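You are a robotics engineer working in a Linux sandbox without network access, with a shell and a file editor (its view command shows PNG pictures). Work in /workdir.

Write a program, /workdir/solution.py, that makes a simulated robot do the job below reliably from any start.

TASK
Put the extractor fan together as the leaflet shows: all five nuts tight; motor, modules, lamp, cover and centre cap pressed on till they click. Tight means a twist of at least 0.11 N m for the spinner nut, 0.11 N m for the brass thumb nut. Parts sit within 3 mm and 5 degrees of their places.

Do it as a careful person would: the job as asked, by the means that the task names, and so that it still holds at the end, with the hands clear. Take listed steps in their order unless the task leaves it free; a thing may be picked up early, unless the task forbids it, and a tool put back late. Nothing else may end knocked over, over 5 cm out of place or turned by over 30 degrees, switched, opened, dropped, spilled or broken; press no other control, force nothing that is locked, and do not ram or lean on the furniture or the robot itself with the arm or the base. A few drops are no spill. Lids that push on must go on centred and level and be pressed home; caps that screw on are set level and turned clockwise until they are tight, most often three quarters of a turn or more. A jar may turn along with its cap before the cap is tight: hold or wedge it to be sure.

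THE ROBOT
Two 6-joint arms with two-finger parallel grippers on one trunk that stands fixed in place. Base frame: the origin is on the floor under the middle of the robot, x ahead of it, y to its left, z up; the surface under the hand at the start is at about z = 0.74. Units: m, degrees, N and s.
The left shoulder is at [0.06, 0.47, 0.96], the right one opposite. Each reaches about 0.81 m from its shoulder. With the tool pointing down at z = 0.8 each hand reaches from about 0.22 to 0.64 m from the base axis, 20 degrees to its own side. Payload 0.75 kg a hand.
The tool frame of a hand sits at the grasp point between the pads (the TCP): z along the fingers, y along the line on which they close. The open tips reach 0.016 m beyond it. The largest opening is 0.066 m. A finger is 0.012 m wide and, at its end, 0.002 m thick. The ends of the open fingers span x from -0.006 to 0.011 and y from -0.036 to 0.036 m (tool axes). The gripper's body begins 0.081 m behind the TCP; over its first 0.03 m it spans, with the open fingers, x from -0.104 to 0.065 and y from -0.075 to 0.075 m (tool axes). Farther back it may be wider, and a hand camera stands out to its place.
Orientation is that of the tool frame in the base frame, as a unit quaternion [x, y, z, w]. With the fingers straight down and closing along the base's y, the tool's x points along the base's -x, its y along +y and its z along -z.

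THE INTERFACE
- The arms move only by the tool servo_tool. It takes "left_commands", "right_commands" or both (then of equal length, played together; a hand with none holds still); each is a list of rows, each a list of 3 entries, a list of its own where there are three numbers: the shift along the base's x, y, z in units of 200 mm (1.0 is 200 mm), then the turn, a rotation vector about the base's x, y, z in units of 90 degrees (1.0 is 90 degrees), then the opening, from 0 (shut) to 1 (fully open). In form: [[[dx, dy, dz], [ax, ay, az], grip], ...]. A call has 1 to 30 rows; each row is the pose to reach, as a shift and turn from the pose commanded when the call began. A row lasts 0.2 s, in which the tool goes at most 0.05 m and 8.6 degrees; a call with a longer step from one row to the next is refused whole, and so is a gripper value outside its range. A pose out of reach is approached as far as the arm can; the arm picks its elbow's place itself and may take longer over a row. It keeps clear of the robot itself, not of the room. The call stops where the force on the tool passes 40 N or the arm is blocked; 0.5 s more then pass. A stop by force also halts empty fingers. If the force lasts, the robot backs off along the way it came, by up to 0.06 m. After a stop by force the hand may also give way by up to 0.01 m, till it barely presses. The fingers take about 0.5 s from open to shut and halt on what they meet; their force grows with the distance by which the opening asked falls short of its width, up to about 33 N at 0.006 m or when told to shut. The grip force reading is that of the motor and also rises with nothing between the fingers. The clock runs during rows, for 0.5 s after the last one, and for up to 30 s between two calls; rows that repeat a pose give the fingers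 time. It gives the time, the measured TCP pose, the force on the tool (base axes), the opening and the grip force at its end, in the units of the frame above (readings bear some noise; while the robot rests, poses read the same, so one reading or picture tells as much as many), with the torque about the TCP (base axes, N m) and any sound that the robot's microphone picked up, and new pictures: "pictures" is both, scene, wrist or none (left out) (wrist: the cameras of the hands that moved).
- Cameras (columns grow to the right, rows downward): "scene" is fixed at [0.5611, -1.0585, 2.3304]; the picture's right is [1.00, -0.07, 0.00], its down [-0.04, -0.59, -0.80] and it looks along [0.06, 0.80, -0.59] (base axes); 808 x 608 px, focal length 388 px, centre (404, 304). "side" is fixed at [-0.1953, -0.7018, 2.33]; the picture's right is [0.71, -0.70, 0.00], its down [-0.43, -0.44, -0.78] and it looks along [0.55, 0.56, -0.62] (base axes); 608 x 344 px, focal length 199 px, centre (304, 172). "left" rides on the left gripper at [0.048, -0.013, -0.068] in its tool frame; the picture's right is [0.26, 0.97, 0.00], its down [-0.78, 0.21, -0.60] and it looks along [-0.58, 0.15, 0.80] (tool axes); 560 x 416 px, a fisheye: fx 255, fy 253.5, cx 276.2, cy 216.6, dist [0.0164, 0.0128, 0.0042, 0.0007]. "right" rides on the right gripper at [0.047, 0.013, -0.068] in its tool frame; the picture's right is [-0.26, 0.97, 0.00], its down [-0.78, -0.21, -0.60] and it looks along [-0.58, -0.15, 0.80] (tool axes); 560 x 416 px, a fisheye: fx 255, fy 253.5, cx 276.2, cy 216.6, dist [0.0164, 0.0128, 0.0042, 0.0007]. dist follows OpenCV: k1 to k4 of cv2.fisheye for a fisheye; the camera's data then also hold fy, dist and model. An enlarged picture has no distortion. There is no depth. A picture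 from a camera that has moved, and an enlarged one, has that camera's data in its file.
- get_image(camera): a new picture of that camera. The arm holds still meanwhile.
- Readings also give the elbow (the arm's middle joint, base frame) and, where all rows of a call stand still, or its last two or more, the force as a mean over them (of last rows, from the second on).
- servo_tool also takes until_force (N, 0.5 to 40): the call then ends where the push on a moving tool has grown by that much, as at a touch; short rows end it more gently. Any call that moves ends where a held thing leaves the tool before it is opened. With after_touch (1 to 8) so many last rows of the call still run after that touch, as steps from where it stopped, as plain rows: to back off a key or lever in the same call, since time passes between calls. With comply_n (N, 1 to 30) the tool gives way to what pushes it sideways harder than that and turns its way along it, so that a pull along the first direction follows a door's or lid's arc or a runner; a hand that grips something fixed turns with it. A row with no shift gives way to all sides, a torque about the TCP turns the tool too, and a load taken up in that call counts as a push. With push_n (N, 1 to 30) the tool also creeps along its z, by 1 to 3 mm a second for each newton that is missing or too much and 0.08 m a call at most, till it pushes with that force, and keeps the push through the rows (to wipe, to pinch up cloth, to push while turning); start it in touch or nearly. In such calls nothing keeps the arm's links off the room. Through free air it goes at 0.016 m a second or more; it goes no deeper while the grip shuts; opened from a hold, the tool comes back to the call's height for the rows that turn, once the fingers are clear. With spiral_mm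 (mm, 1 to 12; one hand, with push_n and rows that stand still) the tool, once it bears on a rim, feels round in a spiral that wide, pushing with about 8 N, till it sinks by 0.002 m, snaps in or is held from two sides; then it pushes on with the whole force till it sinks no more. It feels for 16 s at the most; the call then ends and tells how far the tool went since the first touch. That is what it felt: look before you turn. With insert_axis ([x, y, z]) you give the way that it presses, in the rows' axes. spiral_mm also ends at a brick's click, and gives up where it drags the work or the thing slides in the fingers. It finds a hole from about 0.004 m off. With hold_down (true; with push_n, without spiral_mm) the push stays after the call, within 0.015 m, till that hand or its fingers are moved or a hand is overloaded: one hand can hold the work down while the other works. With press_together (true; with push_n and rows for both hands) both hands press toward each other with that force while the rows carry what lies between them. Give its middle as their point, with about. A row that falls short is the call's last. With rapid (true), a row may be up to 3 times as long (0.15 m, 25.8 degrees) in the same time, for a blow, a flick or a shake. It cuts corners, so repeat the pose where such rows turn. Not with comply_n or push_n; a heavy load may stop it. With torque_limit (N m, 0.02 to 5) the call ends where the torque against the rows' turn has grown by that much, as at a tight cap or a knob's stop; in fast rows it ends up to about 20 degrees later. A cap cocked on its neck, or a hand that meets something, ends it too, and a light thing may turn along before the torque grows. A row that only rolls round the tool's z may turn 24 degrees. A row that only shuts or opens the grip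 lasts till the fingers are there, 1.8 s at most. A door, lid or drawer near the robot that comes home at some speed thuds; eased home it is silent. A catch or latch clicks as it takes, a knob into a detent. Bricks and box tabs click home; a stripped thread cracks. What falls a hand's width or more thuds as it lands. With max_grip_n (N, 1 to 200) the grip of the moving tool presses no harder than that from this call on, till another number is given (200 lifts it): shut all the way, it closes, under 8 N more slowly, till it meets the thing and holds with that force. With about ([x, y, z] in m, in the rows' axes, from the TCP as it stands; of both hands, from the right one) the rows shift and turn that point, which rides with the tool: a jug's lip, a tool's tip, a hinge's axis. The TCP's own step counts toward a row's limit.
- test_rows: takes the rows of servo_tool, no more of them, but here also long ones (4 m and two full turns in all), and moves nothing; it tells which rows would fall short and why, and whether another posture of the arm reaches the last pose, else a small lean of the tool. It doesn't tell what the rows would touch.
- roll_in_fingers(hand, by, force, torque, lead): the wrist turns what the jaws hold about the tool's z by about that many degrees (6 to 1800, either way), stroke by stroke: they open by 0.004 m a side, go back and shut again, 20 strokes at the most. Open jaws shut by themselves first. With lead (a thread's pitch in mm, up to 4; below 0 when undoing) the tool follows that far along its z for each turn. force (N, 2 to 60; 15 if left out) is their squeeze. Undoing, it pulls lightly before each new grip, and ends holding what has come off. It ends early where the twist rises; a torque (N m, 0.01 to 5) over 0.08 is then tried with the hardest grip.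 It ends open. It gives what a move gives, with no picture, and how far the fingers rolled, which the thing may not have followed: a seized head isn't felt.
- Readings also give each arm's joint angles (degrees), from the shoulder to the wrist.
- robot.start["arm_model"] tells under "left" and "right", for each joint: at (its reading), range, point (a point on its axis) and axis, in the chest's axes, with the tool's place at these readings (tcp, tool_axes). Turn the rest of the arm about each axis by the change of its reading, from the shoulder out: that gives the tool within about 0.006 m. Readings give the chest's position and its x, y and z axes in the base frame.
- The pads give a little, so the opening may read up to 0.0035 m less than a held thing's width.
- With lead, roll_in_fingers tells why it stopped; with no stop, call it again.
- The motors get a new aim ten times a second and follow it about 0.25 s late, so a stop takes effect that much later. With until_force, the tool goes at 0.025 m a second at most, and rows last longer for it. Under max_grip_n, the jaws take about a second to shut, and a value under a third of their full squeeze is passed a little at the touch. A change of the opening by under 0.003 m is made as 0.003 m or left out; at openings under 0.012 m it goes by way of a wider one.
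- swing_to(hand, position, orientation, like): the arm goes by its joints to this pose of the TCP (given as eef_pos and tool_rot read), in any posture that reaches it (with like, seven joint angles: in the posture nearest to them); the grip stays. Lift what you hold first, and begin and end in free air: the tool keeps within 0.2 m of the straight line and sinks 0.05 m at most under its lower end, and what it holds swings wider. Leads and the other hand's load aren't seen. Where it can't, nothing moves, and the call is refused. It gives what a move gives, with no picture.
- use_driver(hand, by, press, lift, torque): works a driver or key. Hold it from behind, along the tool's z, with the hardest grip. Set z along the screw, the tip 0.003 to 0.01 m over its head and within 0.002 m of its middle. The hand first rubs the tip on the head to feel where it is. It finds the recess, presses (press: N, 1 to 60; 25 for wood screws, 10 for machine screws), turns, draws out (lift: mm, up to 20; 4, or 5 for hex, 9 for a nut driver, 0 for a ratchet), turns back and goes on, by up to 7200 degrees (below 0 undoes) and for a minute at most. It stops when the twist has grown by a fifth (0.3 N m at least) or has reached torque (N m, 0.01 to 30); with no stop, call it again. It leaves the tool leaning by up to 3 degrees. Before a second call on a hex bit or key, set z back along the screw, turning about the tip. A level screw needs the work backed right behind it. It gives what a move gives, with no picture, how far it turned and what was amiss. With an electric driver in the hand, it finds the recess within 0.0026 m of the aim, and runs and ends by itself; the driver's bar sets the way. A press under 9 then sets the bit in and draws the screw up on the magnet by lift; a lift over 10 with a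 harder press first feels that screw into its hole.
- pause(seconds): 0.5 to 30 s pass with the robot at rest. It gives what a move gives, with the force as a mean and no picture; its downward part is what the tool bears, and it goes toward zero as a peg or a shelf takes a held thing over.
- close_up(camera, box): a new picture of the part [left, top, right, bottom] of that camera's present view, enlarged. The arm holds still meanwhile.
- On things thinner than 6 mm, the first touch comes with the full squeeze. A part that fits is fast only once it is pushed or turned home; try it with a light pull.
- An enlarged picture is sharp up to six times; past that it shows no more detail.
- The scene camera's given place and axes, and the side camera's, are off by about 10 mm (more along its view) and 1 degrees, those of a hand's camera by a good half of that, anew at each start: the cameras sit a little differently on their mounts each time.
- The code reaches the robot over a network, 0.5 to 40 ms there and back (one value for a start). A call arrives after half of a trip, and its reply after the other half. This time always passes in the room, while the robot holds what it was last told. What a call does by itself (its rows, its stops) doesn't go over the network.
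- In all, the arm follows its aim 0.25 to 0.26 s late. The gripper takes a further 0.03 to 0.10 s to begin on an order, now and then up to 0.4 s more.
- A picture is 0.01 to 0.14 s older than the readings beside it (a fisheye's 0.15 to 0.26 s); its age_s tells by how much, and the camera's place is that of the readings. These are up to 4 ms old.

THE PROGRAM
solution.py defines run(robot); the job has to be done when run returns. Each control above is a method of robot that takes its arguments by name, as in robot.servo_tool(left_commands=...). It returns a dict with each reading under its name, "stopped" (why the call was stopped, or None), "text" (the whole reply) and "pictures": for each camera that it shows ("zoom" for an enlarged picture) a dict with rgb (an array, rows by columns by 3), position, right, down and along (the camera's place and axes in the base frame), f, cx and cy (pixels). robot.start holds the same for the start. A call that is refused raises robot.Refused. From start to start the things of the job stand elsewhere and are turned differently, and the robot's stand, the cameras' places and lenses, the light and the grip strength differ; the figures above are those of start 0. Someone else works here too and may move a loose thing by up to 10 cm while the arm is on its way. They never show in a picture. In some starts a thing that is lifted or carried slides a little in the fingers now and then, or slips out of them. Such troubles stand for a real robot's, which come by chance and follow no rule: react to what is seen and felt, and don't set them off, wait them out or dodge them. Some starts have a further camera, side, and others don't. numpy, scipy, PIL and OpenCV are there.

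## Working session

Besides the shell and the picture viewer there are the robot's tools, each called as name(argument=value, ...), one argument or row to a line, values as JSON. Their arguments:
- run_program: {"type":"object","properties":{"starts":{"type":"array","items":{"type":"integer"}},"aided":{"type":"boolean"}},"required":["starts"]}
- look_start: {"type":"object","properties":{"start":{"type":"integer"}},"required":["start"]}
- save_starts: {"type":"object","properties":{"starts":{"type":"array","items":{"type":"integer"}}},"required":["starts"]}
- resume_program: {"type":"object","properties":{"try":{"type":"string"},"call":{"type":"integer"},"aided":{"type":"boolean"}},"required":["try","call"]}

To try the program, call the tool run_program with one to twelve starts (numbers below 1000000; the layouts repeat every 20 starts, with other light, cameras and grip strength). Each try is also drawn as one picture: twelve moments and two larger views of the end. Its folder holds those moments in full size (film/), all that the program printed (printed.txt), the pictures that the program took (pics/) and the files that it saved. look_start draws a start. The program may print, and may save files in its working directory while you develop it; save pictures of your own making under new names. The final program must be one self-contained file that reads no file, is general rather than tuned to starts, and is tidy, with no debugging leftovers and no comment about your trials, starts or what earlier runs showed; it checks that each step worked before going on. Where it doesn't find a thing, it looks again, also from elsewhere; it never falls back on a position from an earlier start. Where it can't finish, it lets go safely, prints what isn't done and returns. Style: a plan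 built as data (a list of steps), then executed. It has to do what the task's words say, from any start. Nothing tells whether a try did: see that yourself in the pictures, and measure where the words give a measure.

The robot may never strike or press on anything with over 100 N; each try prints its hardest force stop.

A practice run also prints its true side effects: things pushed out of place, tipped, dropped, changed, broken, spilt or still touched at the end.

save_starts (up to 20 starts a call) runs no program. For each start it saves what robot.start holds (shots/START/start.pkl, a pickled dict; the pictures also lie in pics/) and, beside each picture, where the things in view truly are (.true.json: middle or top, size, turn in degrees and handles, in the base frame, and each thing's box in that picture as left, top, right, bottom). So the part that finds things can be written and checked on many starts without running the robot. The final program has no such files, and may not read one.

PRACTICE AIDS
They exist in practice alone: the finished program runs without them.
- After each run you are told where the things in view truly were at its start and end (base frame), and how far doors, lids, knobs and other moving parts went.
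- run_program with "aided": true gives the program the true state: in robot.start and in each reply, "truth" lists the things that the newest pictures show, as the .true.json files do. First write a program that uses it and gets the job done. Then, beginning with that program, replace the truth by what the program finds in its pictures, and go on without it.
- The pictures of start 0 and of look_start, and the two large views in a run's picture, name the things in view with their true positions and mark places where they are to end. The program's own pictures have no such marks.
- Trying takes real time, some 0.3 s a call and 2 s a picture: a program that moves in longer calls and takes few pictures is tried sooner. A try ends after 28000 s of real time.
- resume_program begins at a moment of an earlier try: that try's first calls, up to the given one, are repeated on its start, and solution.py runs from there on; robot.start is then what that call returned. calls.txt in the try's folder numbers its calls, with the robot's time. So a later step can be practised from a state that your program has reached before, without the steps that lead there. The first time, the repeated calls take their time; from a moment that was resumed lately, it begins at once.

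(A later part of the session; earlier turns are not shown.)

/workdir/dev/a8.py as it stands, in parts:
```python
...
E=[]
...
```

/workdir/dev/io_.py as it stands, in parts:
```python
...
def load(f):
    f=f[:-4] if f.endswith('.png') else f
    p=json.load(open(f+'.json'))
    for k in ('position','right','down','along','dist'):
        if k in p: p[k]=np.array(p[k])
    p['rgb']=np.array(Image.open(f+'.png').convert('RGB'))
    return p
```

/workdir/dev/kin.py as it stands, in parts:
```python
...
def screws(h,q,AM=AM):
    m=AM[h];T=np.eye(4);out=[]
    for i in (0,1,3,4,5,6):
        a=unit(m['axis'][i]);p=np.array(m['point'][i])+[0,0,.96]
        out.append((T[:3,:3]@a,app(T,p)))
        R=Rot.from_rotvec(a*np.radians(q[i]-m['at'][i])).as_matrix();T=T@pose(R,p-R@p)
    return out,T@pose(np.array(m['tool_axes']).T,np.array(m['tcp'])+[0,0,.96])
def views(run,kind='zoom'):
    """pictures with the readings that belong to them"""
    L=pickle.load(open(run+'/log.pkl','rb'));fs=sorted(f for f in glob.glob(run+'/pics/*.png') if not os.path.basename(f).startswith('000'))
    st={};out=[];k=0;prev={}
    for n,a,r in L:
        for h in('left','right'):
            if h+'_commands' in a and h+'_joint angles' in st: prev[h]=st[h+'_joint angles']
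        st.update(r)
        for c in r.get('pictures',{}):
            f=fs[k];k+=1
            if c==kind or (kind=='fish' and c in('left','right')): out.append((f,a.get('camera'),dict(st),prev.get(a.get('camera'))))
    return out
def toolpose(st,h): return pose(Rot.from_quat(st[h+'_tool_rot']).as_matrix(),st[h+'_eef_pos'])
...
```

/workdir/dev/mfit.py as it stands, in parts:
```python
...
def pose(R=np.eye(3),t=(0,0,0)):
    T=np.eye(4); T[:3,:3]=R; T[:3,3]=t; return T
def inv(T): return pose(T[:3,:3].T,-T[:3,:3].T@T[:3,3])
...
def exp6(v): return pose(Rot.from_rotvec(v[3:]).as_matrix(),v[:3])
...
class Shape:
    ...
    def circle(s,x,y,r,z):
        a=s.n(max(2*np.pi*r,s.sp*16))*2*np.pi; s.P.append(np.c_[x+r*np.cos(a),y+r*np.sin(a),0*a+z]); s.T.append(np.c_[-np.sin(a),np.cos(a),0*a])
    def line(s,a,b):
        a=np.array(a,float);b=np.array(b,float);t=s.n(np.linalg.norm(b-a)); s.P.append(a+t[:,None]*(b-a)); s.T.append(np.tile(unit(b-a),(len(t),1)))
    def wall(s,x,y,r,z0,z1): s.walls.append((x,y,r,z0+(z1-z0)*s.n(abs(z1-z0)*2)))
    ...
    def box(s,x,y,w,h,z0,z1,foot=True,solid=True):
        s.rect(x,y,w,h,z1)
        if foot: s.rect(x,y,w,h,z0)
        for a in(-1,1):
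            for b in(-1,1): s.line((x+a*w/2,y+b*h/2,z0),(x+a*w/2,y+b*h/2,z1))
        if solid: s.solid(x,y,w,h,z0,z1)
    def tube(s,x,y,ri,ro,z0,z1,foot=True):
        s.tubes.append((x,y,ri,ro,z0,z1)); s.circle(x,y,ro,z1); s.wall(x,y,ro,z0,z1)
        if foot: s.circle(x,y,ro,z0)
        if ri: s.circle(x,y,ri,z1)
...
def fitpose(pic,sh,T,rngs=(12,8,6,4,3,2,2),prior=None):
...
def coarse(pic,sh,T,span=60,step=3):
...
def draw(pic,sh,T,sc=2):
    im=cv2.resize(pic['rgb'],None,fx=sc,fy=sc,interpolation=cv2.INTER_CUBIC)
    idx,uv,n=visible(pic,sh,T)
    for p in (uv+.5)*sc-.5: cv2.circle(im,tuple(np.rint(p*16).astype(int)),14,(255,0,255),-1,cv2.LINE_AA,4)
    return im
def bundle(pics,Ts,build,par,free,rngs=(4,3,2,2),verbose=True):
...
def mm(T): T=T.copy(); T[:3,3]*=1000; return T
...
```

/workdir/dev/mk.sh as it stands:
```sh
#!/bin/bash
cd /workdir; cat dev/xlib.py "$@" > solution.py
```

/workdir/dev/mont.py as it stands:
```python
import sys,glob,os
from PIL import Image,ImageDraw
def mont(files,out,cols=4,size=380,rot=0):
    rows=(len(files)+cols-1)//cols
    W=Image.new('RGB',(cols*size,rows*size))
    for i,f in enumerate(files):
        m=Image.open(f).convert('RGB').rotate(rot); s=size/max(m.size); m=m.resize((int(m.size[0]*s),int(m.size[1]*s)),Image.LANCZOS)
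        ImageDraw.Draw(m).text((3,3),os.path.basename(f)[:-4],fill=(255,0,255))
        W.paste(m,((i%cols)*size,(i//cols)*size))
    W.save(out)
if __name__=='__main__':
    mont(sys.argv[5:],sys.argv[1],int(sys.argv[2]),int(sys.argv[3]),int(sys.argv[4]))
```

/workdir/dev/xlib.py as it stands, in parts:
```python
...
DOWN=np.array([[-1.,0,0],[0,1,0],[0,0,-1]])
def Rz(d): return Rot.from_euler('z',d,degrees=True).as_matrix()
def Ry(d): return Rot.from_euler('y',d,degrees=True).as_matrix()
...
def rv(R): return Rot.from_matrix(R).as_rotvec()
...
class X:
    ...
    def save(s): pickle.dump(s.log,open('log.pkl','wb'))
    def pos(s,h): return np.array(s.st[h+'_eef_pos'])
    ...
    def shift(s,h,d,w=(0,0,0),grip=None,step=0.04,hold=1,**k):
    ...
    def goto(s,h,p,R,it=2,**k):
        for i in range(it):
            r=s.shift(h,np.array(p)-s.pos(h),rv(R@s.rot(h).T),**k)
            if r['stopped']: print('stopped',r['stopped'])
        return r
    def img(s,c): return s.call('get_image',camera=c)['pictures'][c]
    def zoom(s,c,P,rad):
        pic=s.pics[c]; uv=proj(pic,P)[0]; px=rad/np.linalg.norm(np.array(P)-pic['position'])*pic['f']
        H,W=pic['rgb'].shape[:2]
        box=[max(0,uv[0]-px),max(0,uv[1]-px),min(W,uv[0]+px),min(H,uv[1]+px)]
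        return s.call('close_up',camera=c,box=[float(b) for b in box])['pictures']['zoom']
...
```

```bash
cd /workdir/dev; cat >> a8.py <<'E'
pickle.dump((s.x,m,M0),open('cal0.pkl','wb'))
E
python3 a8.py >/dev/null; cat > cal0.py <<'E'
from kin import *
_x,_m,M0=pickle.load(open('/workdir/dev/cal0.pkl','rb'))
def gravs(sc,Tr):
    pts=[(1,(sc[1][1]+sc[2][1])/2),(3,(sc[2][1]+sc[4][1])/2),(5,Tr[:3,3]-0.11*Tr[:3,2])]
    return np.array([sum(m*a@np.cross(c-p,[0,0,-9.81]) for (k,c),m in zip(pts,[.8,.8,.9]) if k>=i) for i,(a,p) in enumerate(sc)])
def mount(h): return M0[h]@exp6(_x[3+(h=='right')*36:][6:12])
def truetool(h,st):
    y=_x[3+(h=='right')*36:][:36]*_m;q=st[h+'_joint angles'];sc,F=screws(h,q);Tr=toolpose(st,h);E=np.eye(4);tg=gravs(sc,Tr)
    for i,(a,p) in enumerate(sc):
        R=Rot.from_rotvec(a*(y[i]+y[12+i]*tg[i]*.01)).as_matrix();E=E@pose(R,p-R@p)
    return exp6(y[30:36]*.01)@E@Tr
def truecam(h,st): return truetool(h,st)@mount(h)
E
cat > m_p.py <<'E'
from cal0 import *
def lathe(s,prof,walls=(),solids=()):
    for r,z in prof: s.circle(0,0,r,z)
    for r,a,b in walls: s.wall(0,0,r,a,b)
    for t in solids: s.tubes.append((0,0,*t))
    return s
def motor(p,c): return lathe(Shape(c,1),[(20,p['b']),(20,p['o0']),(20,p['o1']),(20,p['t0']),(p['r1'],p['t']),(p['br'],p['bz']),(p['sr'],p['bz']),(p['sr'],p['s0']),(p['sr2'],63)],[(20,p['b'],p['t0']),(p['sr'],p['bz'],p['s0'])],[(0,20,p['b'],p['t0']),(0,p['r1'],0,p['t']),(0,p['br'],0,p['bz']),(0,p['sr'],0,p['s0'])])
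def nut(p,c): return lathe(Shape(c,1),[(10,p['b']),(10,p['t0']),(p['r1'],12),(p['h'],12)],[(10,p['b'],p['t0'])],[(p['h'],10,p['b'],p['t0']),(p['h'],p['r1'],0,12)])
def lamp(p,c): return lathe(Shape(c,1),[(7,p['b']),(7,p['m']),(7,p['t0']),(p['r1'],24)],[(7,p['b'],p['t0'])],[(0,7,p['b'],p['t0']),(0,p['r1'],0,24)])
def cap(p,c): return lathe(Shape(c,1),[(21,p['b']),(21,p['t0']),(p['r1'],14)],[(21,p['b'],p['t0'])],[(0,21,p['b'],p['t0']),(0,p['r1'],1,14)])
def spinner(p,c): return lathe(Shape(c,1),[(12,p['b']),(12,p['t0'])],[(12,p['b'],p['t0'])],[(0,12,p['b'],p['t0']),(0,9,1,16)])
def module(L):
    def f(p,c):
        s=Shape(c,1);s.box(0,0,22,p['L'],0,p['h']);s.tube(0,0,0,p['br'],p['h'],p['bz']);return s
    return f
def cover(p,c):
    s=Shape(c,2);s.box(0,0,p['w'],99,0,p['h']);return s
def grille(p,c):
    s=Shape(c,2);s.tube(0,0,p['hi'],p['ho'],0,p['hz'],foot=False)
    for k in range(6):
        r=p['r0']+k*p['dr'];s.tube(0,0,r-p['rw'],r+p['rw'],0,p['rz'],foot=False)
    for a in(-1,1):
        for b in(-1,1):
            s.tube(58*a,58*b,p['ei'],p['eo'],0,p['ez'])
            u=np.array([a,b,0])/2**.5;v=np.array([-b,a,0])/2**.5
            for g in(-1,1): s.line(u*53+g*v*p['aw']+[0,0,p['ez']],u*72+g*v*p['aw']+[0,0,p['ez']])
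    return s
def impeller(p,c):
    s=Shape(c,1);s.tube(0,0,p['hi'],p['ho'],8,24,foot=False);s.tubes.append((0,0,0,p['ho'],0,20));return s
V={os.path.basename(v[0])[:3]:v for v in views('../runs/004_start0')}
J=[('motor',motor,dict(b=1,o0=17,o1=24,t0=28,r1=18.5,t=30,br=6,bz=31,sr=3,s0=62,sr2=2.3),['012','015'],(.321,.216,.749,0)),
('nut',nut,dict(b=.5,t0=11.3,r1=9.3,h=2.8),['044','047'],(.354,.291,.749,0)),
('lamp',lamp,dict(b=.5,m=12,t0=22,r1=5),['085','089'],(.528,-.367,.749,0)),
('spinner',spinner,dict(b=.5,t0=11),['039'],(.534,.189,.749,0)),
('timer',module(34),dict(L=34,h=28,br=4.5,bz=29.5),['061','065'],(.4,-.192,.749,178)),
('hum',module(22),dict(L=22,h=28,br=4.5,bz=29.5),['069','073'],(.322,-.421,.749,-19)),
('cover',cover,dict(w=42,h=35.5),['077','081'],(.381,-.351,.749,-99)),
('grille',grille,dict(hi=14,ho=17.5,hz=24,r0=23,dr=5.5,rw=1.1,rz=4,ei=3.3,eo=9,ez=4,aw=4),['028','031'],(.486,.338,.749,177)),
('imp',impeller,dict(hi=3.2,ho=15),['020','023'],(.349,.444,.749,0)),
]
if __name__=='__main__':
  out=[]
  for name,b,par,ids,(x,y,z,yaw) in J:
    pics=[];Ts=[];sh=b(par,None)
    for i in ids:
        f,h,st,_=V[i];p=load(f);T0=inv(mm(truecam(h,st)))@mm(pose(Rz(yaw),(x,y,z)))
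        T=coarse(p,sh,T0,span=16,step=2);T,q=fitpose(p,sh,T,rngs=(20,14,10,8,6,4),prior=[0,0,0,1e5,1e5,0]);pics.append(p);Ts.append(T)
        print(name,round(q,2),(inv(T0)@T)[:3,3].round(1),end=' ')
    print()
    par,Ts=bundle(pics,Ts,b,par,list(par),rngs=(14,12,10,8,6,4,4,3,3))
    out.append(cv2.resize(draw(pics[-1],b(par,None),Ts[-1]),(560,560),interpolation=cv2.INTER_AREA)[::-1,::-1])
  Image.fromarray(np.vstack([np.hstack(out[i:i+3]) for i in(0,3,6)])).save('../pics/a.png')
E
python3 m_p.py
```

```text
motor 0.42 [ 1.2  0.7 -7.9] motor 0.34 [ 0.2  0.4 -0. ] 
med 0.6276214346289561 {'b': 2.43, 'o0': 17.05, 'o1': 25.07, 't0': 29.69, 'r1': 19.97, 't': 29.69, 'br': 6.23, 'bz': 32.41, 'sr': 3.27, 's0': 63.34, 'sr2': 2.21}
nut 0.74 [-0.2  0.2  2.1] nut 0.68 [-1.6 -0.2  1.1] 
med 0.23843484371899348 {'b': 1.01, 't0': 11.99, 'r1': 10.0, 'h': 3.11}
lamp 0.82 [ 3.2 -0.5 -0.1] lamp 0.83 [1.5 0.1 0.1] 
med 0.19750487804412464 {'b': 0.12, 'm': 12.06, 't0': 21.98, 'r1': 4.99}
spinner 0.58 [-0.6  0.6  0.7] 
med 0.9569920077919887 {'b': 0.43, 't0': 11.06}
timer 0.67 [-1.4 -2.3 -2. ] timer 0.59 [-3.5  2.6 -2.2] 
med 0.2809101939201277 {'L': 34.05, 'h': 28.06, 'br': 5.08, 'bz': 29.81}
hum 0.56 [ 0.6 -3.3 -1.6] hum 0.52 [ 4.4 -1.7 -2.1] 
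med 0.4040162041783299 {'L': 21.86, 'h': 27.27, 'br': 5.05, 'bz': 29.04}
cover 0.96 [-0.8  0.8 -0.5] cover 0.91 [ 0.3  0.2 -0.4] 
med 0.09891005605455071 {'w': 42.14, 'h': 35.65}
grille 0.24 [-0.4  0.2  0.5] grille 0.33 [ 1.4 -1.2  1.2] 
med 0.6876762807368993 {'hi': 15.81, 'ho': 15.8, 'hz': 18.65, 'r0': 23.24, 'dr': 5.57, 'rw': 1.48, 'rz': 0.3, 'ei': 2.96, 'eo': 9.01, 'ez': 0.27, 'aw': 5.08}
imp 0.77 [-0.7 -1.7 18.1] imp 0.82 [-13.2 -10.5   9.9] 
med 0.2606595456600077 {'hi': 3.01, 'ho': 15.14}
```

View /workdir/pics/a.png

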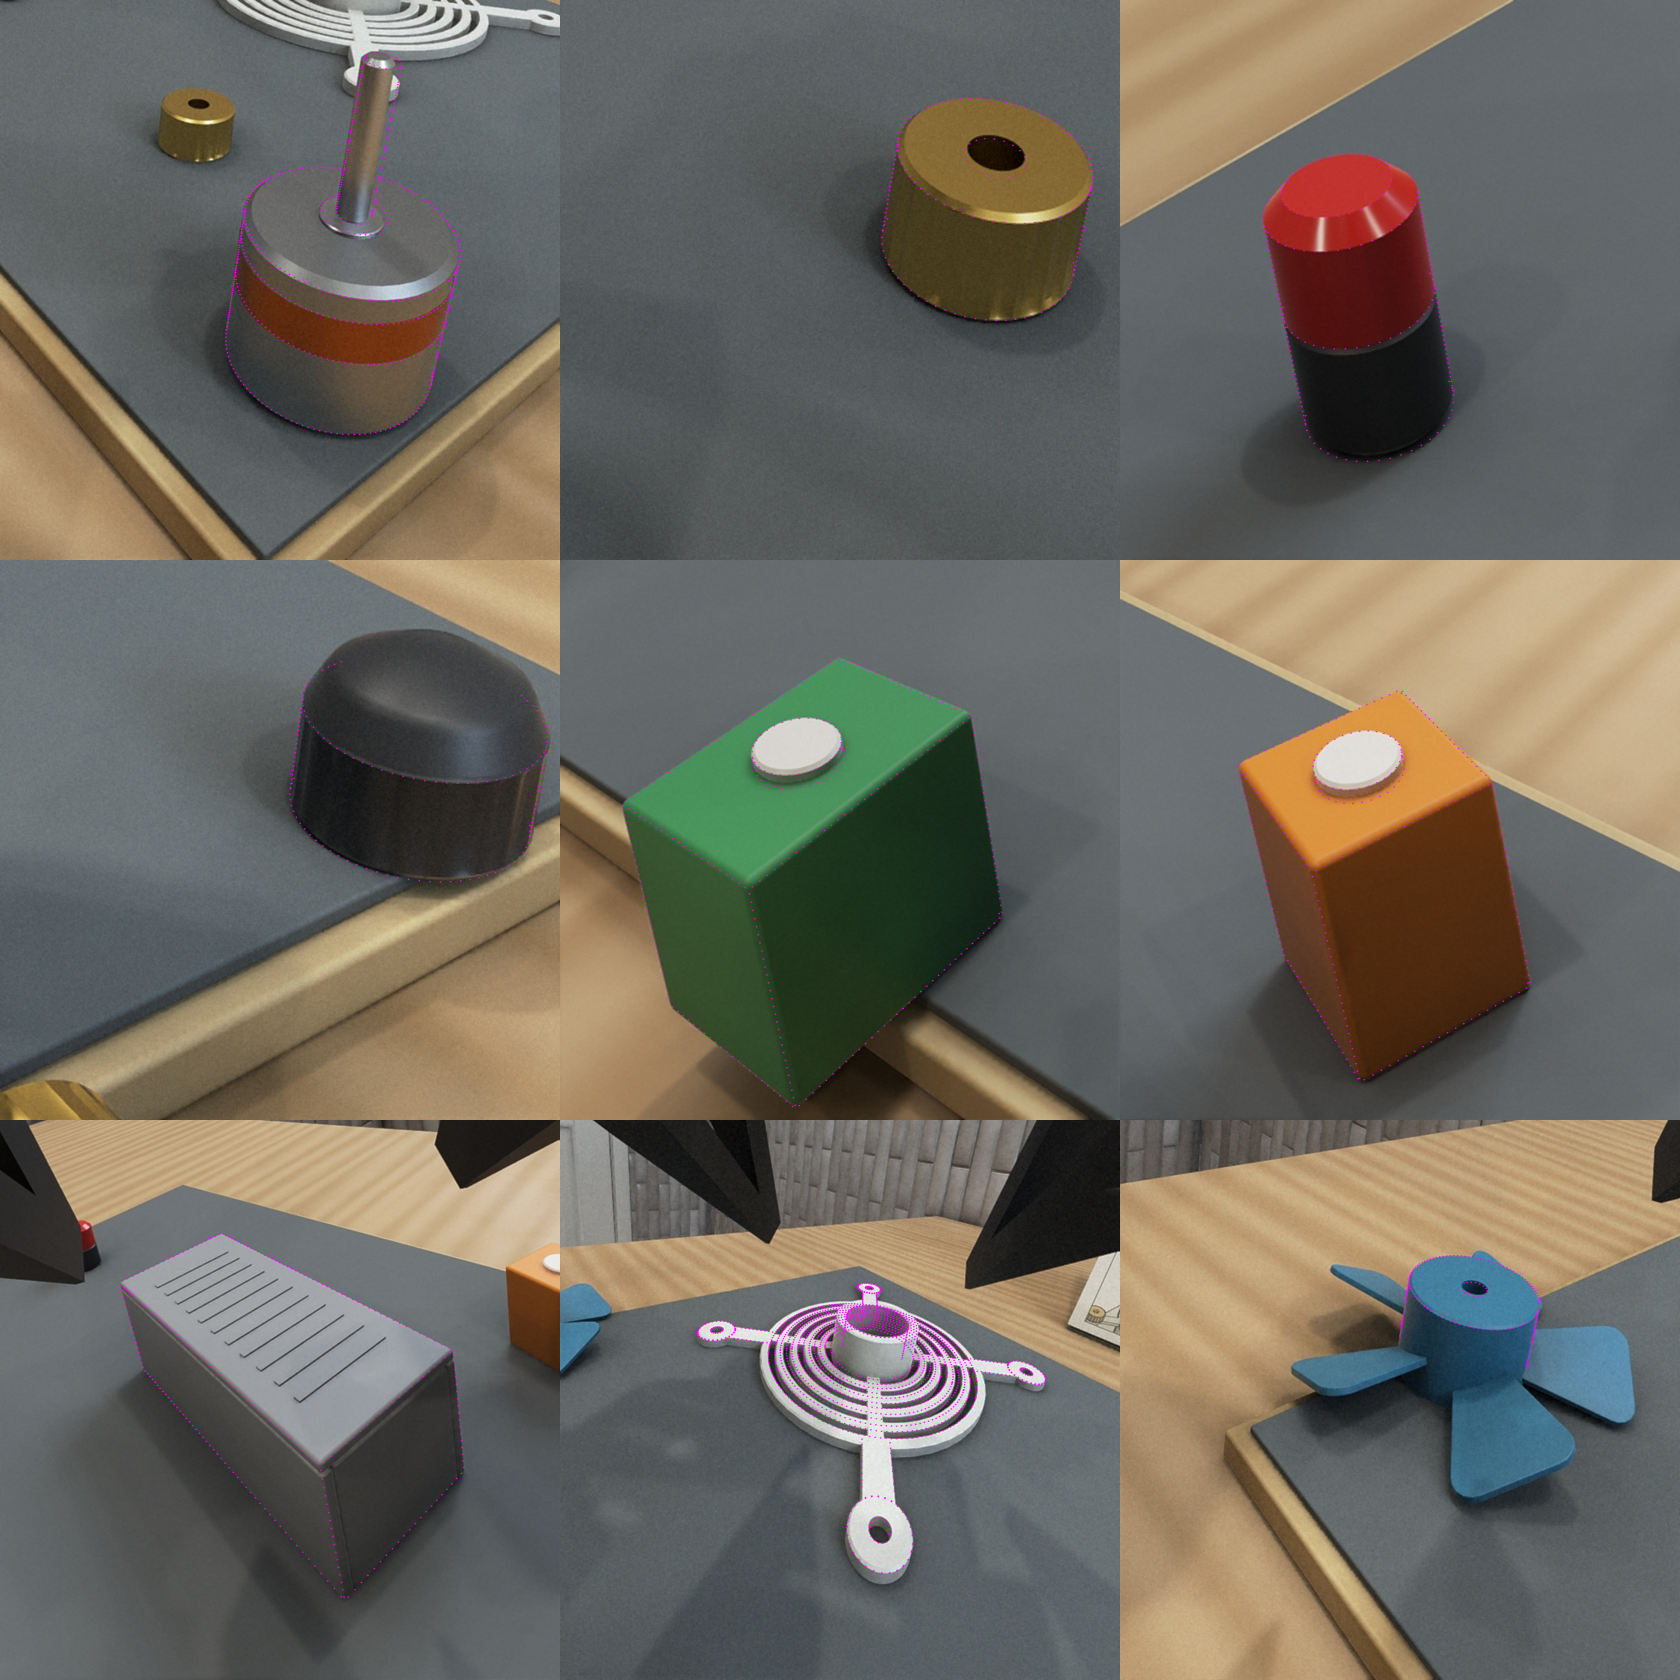

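```bash
cd /workdir; cat > dev/e6.py <<'E'
sys.path.insert(0,'/workdir/dev')
import cal0
def tgoto(x,h,P,R,**k):
    for i in range(2):
        T=cal0.truetool(h,x.st); x.shift(h,np.array(P)-T[:3,3],rv(R@T[:3,:3].T),hold=2,**k)
def look(x,h,P,R,rad,tc):
    tgoto(x,h,np.array(P)-R@np.array(tc),R)
    C=cal0.truecam(h,x.st); pic=dict(x.pics[h]); pic.update(position=C[:3,3],right=C[:3,0],down=C[:3,1],along=C[:3,2]); x.pics[h]=pic
    x.zoom(h,P,rad)
def run(robot):
    x=X(robot); h='right'
    x.img('scene'); x.img('left'); x.img('right')
    tgoto(x,'left',[0.30,0.40,1.0],DOWN)
    tgoto(x,h,[0.45,-0.25,0.9],DOWN,grip=0.5)
    x.zoom('scene',[0.356,-0.01,0.77],0.18)
    for pitch in (0,-35):
        for yaw in (-100,-70,-40,-10,20,50,80,110,140,170,200):
            R=Rz(90)@Ry(pitch)@Rz(-90)@Rz(yaw if pitch==0 else 100-yaw)@DOWN
            x.goto(h,[0.47,-0.05 if pitch else -0.15,0.88],R,it=1,hold=2); x.zoom('scene',x.pos(h)-0.07*R[:,2],0.16)
    x.goto(h,[0.40,-0.25,0.93],DOWN,it=1)
    for g in (1,0.6,0.3): x.shift(h,[0,0,0],grip=g,hold=3); x.img(h)
    x.shift(h,[0,0,0],grip=1)
    for h,sg,parts in (('right',-1,(((.400,-.192,.764),.03),((.528,-.367,.761),.022),((.303,-.175,.752),.034),((.531,-.23,.755),.018))),('left',1,(((.321,.216,.78),.045),((.349,.444,.761),.06),((.486,.338,.761),.10),((.534,.189,.758),.022),((.468,.169,.75),.02)))):
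        for P,rad in parts:
            az=np.degrees(np.arctan2(P[1]-0.47*sg,P[0]-0.06))
            tgoto(x,h,np.array(P)+[-0.03,0,0.13],Rz(az)@DOWN)
            for yaw,pitch in ((0,8),(-70,-25),(0,-35),(70,-25)):
                look(x,h,P,Rz(az+yaw)@Ry(pitch)@DOWN,rad,(0,0,0.07+rad*.6))
            tgoto(x,h,np.array(P)+[-0.03,0,0.13],Rz(az)@DOWN)
        tgoto(x,h,[0.30,0.40*sg,1.0],DOWN)
    x.save()
E
dev/mk.sh dev/e6.py
```

```text
(no output)
```

resume_program(
  try="runs/006_start0",
  call=25,
)

```text
start 0: the program crashed; ended at 22 s after 0 calls; force stops 0; side effects: none; picture: runs/008_start0/film.png
truly, at the start (base frame, m): fan housing middle [0.442, -0.027, 0.779], turned -2.0 degrees; impeller middle [0.349, 0.444, 0.761], turned 164.0 degrees; fan grille middle [0.486, 0.338, 0.761], turned 177.0 degrees; fan motor middle [0.321, 0.216, 0.78], turned -125.0 degrees; spinner nut middle [0.534, 0.189, 0.758], turned 126.0 degrees; timer module middle [0.4, -0.192, 0.764], turned 178.0 degrees; humidity sensor middle [0.322, -0.421, 0.764], turned -19.0 degrees; pilot lamp middle [0.528, -0.367, 0.761], turned 161.0 degrees; terminal cover middle [0.381, -0.351, 0.767], turned -99.0 degrees; brass thumb nut middle [0.354, 0.291, 0.755], turned 48.0 degrees; brass thumb nut middle [0.468, 0.169, 0.75], turned 173.0 degrees; brass thumb nut middle [0.531, -0.23, 0.755], turned 30.0 degrees; brass thumb nut middle [0.577, -0.34, 0.755], turned -90.0 degrees; brass centre cap middle [0.303, -0.175, 0.752], turned 33.0 degrees; fan fittings board middle [0.433, -0.327, 0.744], turned -93.0 degrees; fan parts board middle [0.435, 0.319, 0.744], turned -93.0 degrees
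truly, at the end (base frame, m): fan housing middle [0.356, -0.01, 0.779], turned -64.0 degrees; impeller middle [0.349, 0.444, 0.761], turned 164.0 degrees; fan grille middle [0.486, 0.338, 0.761], turned 177.0 degrees; fan motor middle [0.321, 0.216, 0.78], turned -125.0 degrees; spinner nut middle [0.534, 0.189, 0.758], turned 126.0 degrees; timer module middle [0.4, -0.192, 0.764], turned 178.0 degrees; humidity sensor middle [0.322, -0.421, 0.764], turned -19.0 degrees; terminal cover middle [0.381, -0.351, 0.767], turned -99.0 degrees; brass thumb nut middle [0.354, 0.291, 0.755], turned 48.0 degrees; brass thumb nut middle [0.468, 0.169, 0.75], turned 173.0 degrees; brass thumb nut middle [0.531, -0.23, 0.755], turned 30.0 degrees; brass thumb nut middle [0.577, -0.34, 0.755], turned -90.0 degrees; brass centre cap middle [0.303, -0.175, 0.752], turned 33.0 degrees; fan fittings board middle [0.433, -0.327, 0.744], turned -93.0 degrees; fan parts board middle [0.435, 0.319, 0.744], turned -93.0 degrees; fan leaflet middle [0.732, 0.058, 0.873], turned -95.0 degrees
Traceback (most recent call last):
  File "solution.py", line 63, in <module>
    import cal0
  File "/workdir/dev/cal0.py", line 1, in <module>
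    from kin import *
  File "/workdir/dev/kin.py", line 2, in <module>
    AM=pickle.load(open('../shots/0/start.pkl','rb'))['arm_model']
                   ~~~~^^^^^^^^^^^^^^^^^^^^^^^^^^^^^
FileNotFoundError: [Errno 2] No such file or directory: '../shots/0/start.pkl'
```

```bash
cd /workdir; d=$(ls -d runs/* | tail -1); python3 dev/mont.py pics/a.png 8 200 0 $(ls $d/pics/*zoom.png | tail -n +2)
```

```text
Traceback (most recent call last):
    fh = fp.fileno()
         ^^^^^^^^^
AttributeError: '_idat' object has no attribute 'fileno'

During handling of the above exception, another exception occurred:

Traceback (most recent call last):
  File "/workdir/dev/mont.py", line 12, in <module>
    mont(sys.argv[5:],sys.argv[1],int(sys.argv[2]),int(sys.argv[3]),int(sys.argv[4]))
    ~~~~^^^^^^^^^^^^^^^^^^^^^^^^^^^^^^^^^^^^^^^^^^^^^^^^^^^^^^^^^^^^^^^^^^^^^^^^^^^^^
  File "/workdir/dev/mont.py", line 10, in mont
    W.save(out)
    ~~~~~~^^^^^
ValueError: cannot write empty image
```

View /workdir/pics/a.png

```bash
cd /workdir; sed -i "s#'../shots/0/start.pkl'#'/workdir/shots/0/start.pkl'#" dev/kin.py; dev/mk.sh dev/e6.py
```

```text
(no output)
```

resume_program(
  try="runs/006_start0",
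  call=25,
)

```text
start 0: the program ran to its end; ended at 245 s after 208 calls; force stops 0; side effects: none; picture: runs/009_start0/film.png
truly, at the start (base frame, m): fan housing middle [0.442, -0.027, 0.779], turned -2.0 degrees; impeller middle [0.349, 0.444, 0.761], turned 164.0 degrees; fan grille middle [0.486, 0.338, 0.761], turned 177.0 degrees; fan motor middle [0.321, 0.216, 0.78], turned -125.0 degrees; spinner nut middle [0.534, 0.189, 0.758], turned 126.0 degrees; timer module middle [0.4, -0.192, 0.764], turned 178.0 degrees; humidity sensor middle [0.322, -0.421, 0.764], turned -19.0 degrees; pilot lamp middle [0.528, -0.367, 0.761], turned 161.0 degrees; terminal cover middle [0.381, -0.351, 0.767], turned -99.0 degrees; brass thumb nut middle [0.354, 0.291, 0.755], turned 48.0 degrees; brass thumb nut middle [0.468, 0.169, 0.75], turned 173.0 degrees; brass thumb nut middle [0.531, -0.23, 0.755], turned 30.0 degrees; brass thumb nut middle [0.577, -0.34, 0.755], turned -90.0 degrees; brass centre cap middle [0.303, -0.175, 0.752], turned 33.0 degrees; fan fittings board middle [0.433, -0.327, 0.744], turned -93.0 degrees; fan parts board middle [0.435, 0.319, 0.744], turned -93.0 degrees
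truly, at the end (base frame, m): fan housing middle [0.356, -0.01, 0.779], turned -64.0 degrees; impeller middle [0.349, 0.444, 0.761], turned 164.0 degrees; fan grille middle [0.486, 0.338, 0.761], turned 177.0 degrees; fan motor middle [0.321, 0.216, 0.78], turned -125.0 degrees; timer module middle [0.4, -0.192, 0.764], turned 178.0 degrees; humidity sensor middle [0.322, -0.421, 0.764], turned -19.0 degrees; pilot lamp middle [0.528, -0.367, 0.761], turned 161.0 degrees; terminal cover middle [0.381, -0.351, 0.767], turned -99.0 degrees; brass thumb nut middle [0.354, 0.291, 0.755], turned 48.0 degrees; brass thumb nut middle [0.468, 0.169, 0.75], turned 173.0 degrees; brass thumb nut middle [0.531, -0.23, 0.755], turned 30.0 degrees; brass thumb nut middle [0.577, -0.34, 0.755], turned -90.0 degrees; brass centre cap middle [0.303, -0.175, 0.752], turned 33.0 degrees; fan fittings board middle [0.433, -0.327, 0.744], turned -93.0 degrees; fan parts board middle [0.435, 0.319, 0.744], turned -93.0 degrees; fan leaflet middle [0.732, 0.058, 0.873], turned -95.0 degrees
```

```bash
cd /workdir; d=$(ls -d runs/* | tail -1); python3 dev/mont.py pics/a.png 8 200 0 $(ls $d/pics/*zoom.png | tail -n +2) 2>&1 | tail -1
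```

```text
(no output)
```

View /workdir/pics/a.png

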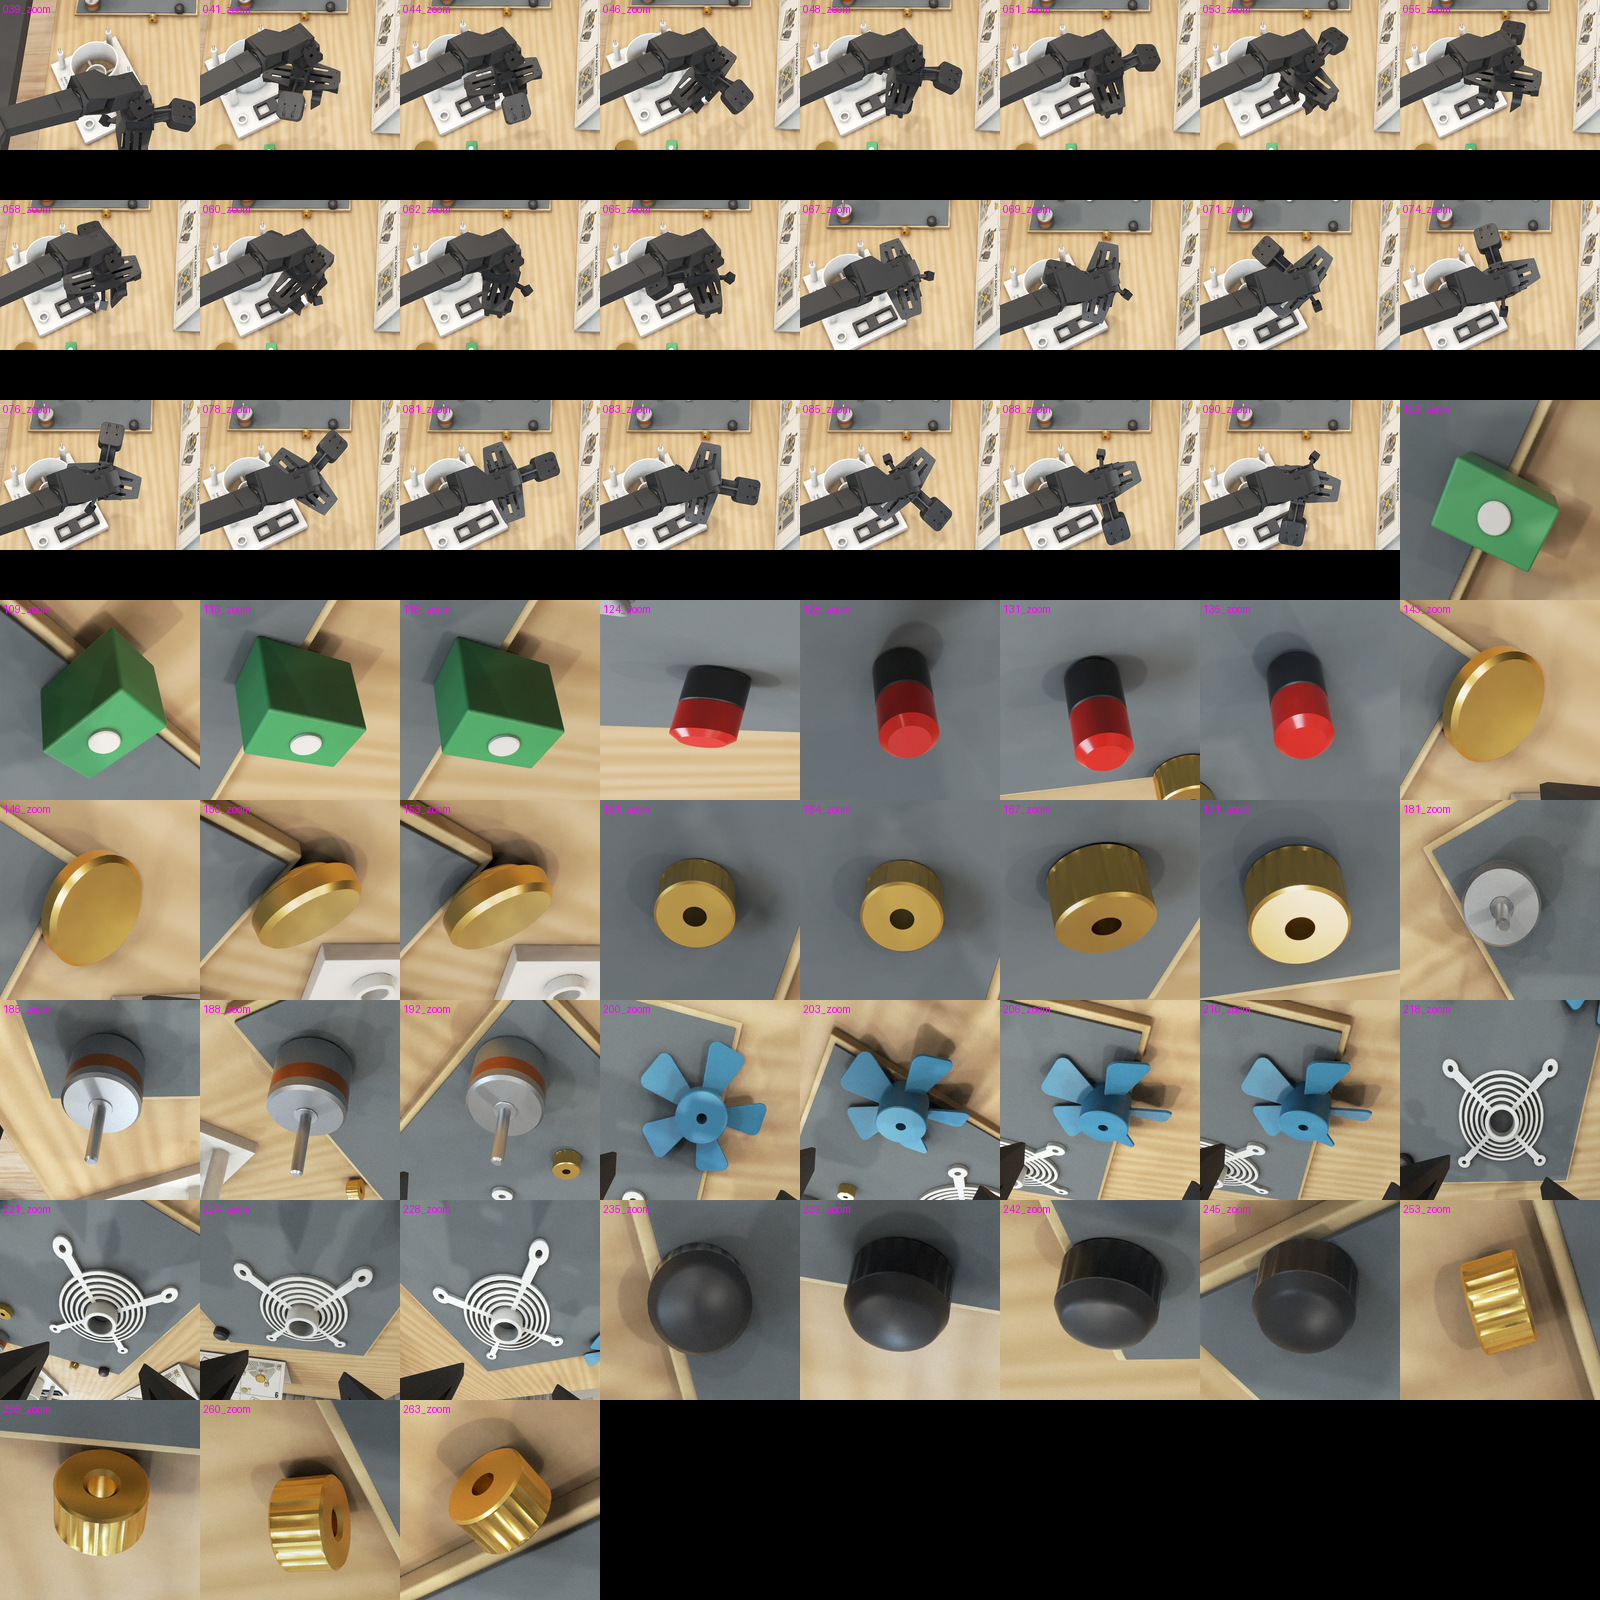

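```bash
cd /workdir/dev; cat > m_q.py <<'E'
from cal0 import *
from m_p import lathe
V={int(os.path.basename(v[0])[:3]):v for v in views('../runs/009_start0')}
V4={int(os.path.basename(v[0])[:3]):v for v in views('../runs/004_start0')}
def get(i):
    f,h,st,_=V[i] if i>100 else V4[i];p=load(f);p['W']=inv(mm(truecam(h,st)));return p
def warp(p,T,w,res):
    g=(np.arange(int(w/res))+.5)*res-w/2;X,Y=np.meshgrid(g,-g);uv=pc(p,app(p['W']@T,np.c_[X.ravel(),Y.ravel(),0*X.ravel()])).astype(np.float32).reshape(*X.shape,2)
    im=cv2.remap(p['rgb'],uv[...,0],uv[...,1],cv2.INTER_LINEAR)
    return im
def grid(im,w,step):
    n=im.shape[0]
    for k in np.arange(-int(w/2/step),int(w/2/step)+1):
        c=int(n/2+k*step/w*n)
        for j in range(0,n,6): im[j,min(c,n-1)]=im[min(c,n-1),j]=(255,0,0) if k==0 else (255,0,255)
    return im
if __name__=='__main__':
    out=[cv2.resize(get(i)['rgb'],(500,500)) for i in (256,263,150)]
    out.append(grid(warp(get(218),pose(Rz(177),(486,338,753)),150,.3),150,10))
    out.append(grid(warp(get(200),pose(Rz(164),(349,444,760)),100,.2),100,10))
    out.append(cv2.resize(get(224)['rgb'],(500,500)))
    Image.fromarray(np.vstack([np.hstack(out[i:i+3]) for i in(0,3)])).save('../pics/a.png')
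E
python3 m_q.py
```

```text
Traceback (most recent call last):
  File "/workdir/dev/m_q.py", line 18, in <module>
    out=[cv2.resize(get(i)['rgb'],(500,500)) for i in (256,263,150)]
                    ~~~^^^
  File "/workdir/dev/m_q.py", line 6, in get
    f,h,st,_=V[i] if i>100 else V4[i];p=load(f);p['W']=inv(mm(truecam(h,st)));return p
             ~^^^
KeyError: 263
```

View /workdir/pics/a.png

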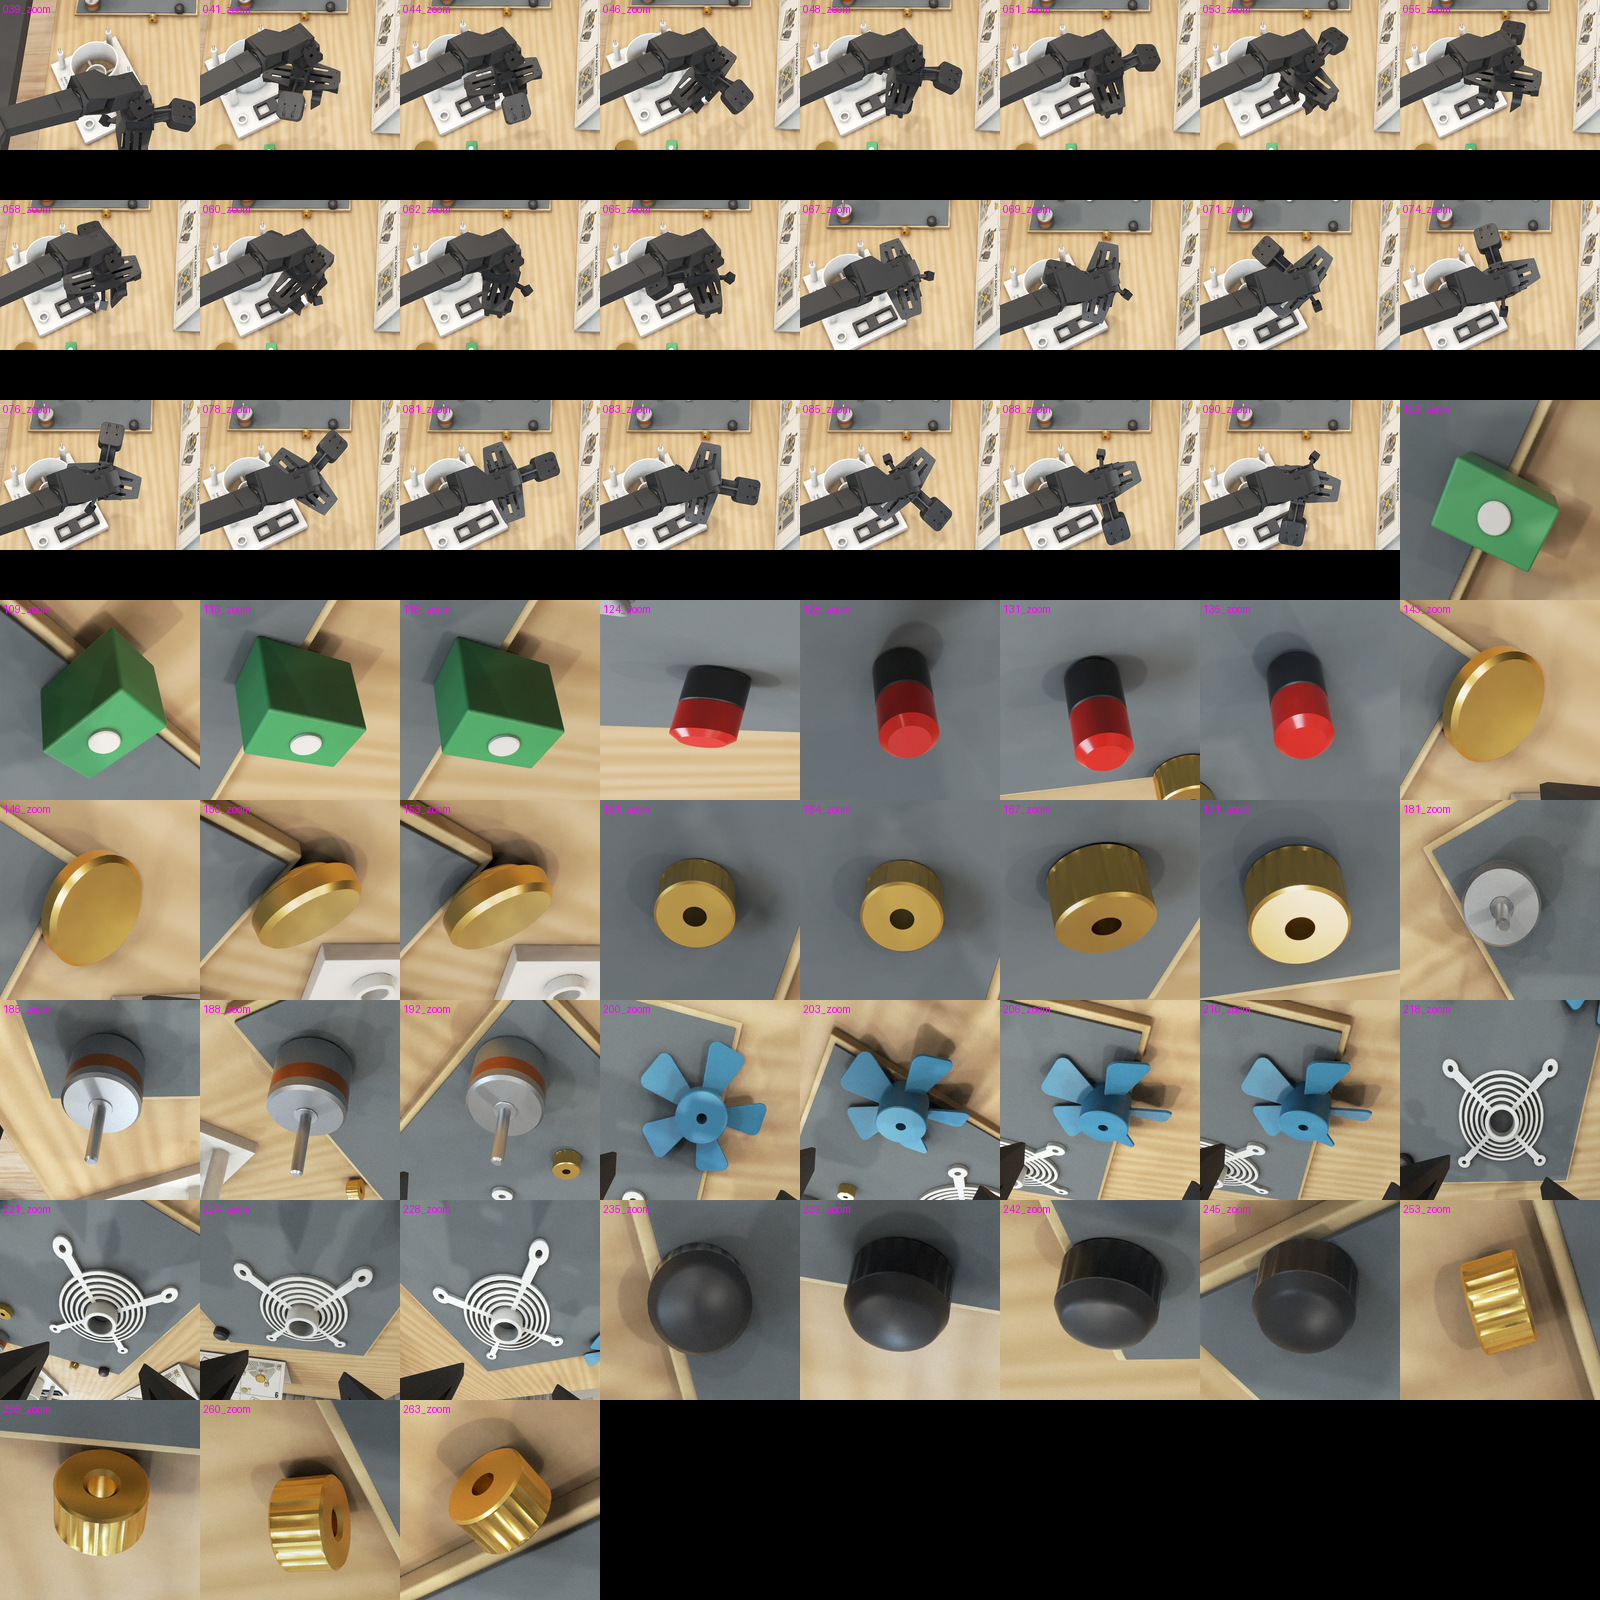

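```bash
cd /workdir/dev; sed -i "s/    st={};out=\[\];k=0;prev={}/    st={};out=[];k=len(fs)-sum(len(r.get('pictures',{})) for _,_,r in L);prev={}/" kin.py; rm ../pics/a.png; python3 m_q.py
```

```text
(no output)
```

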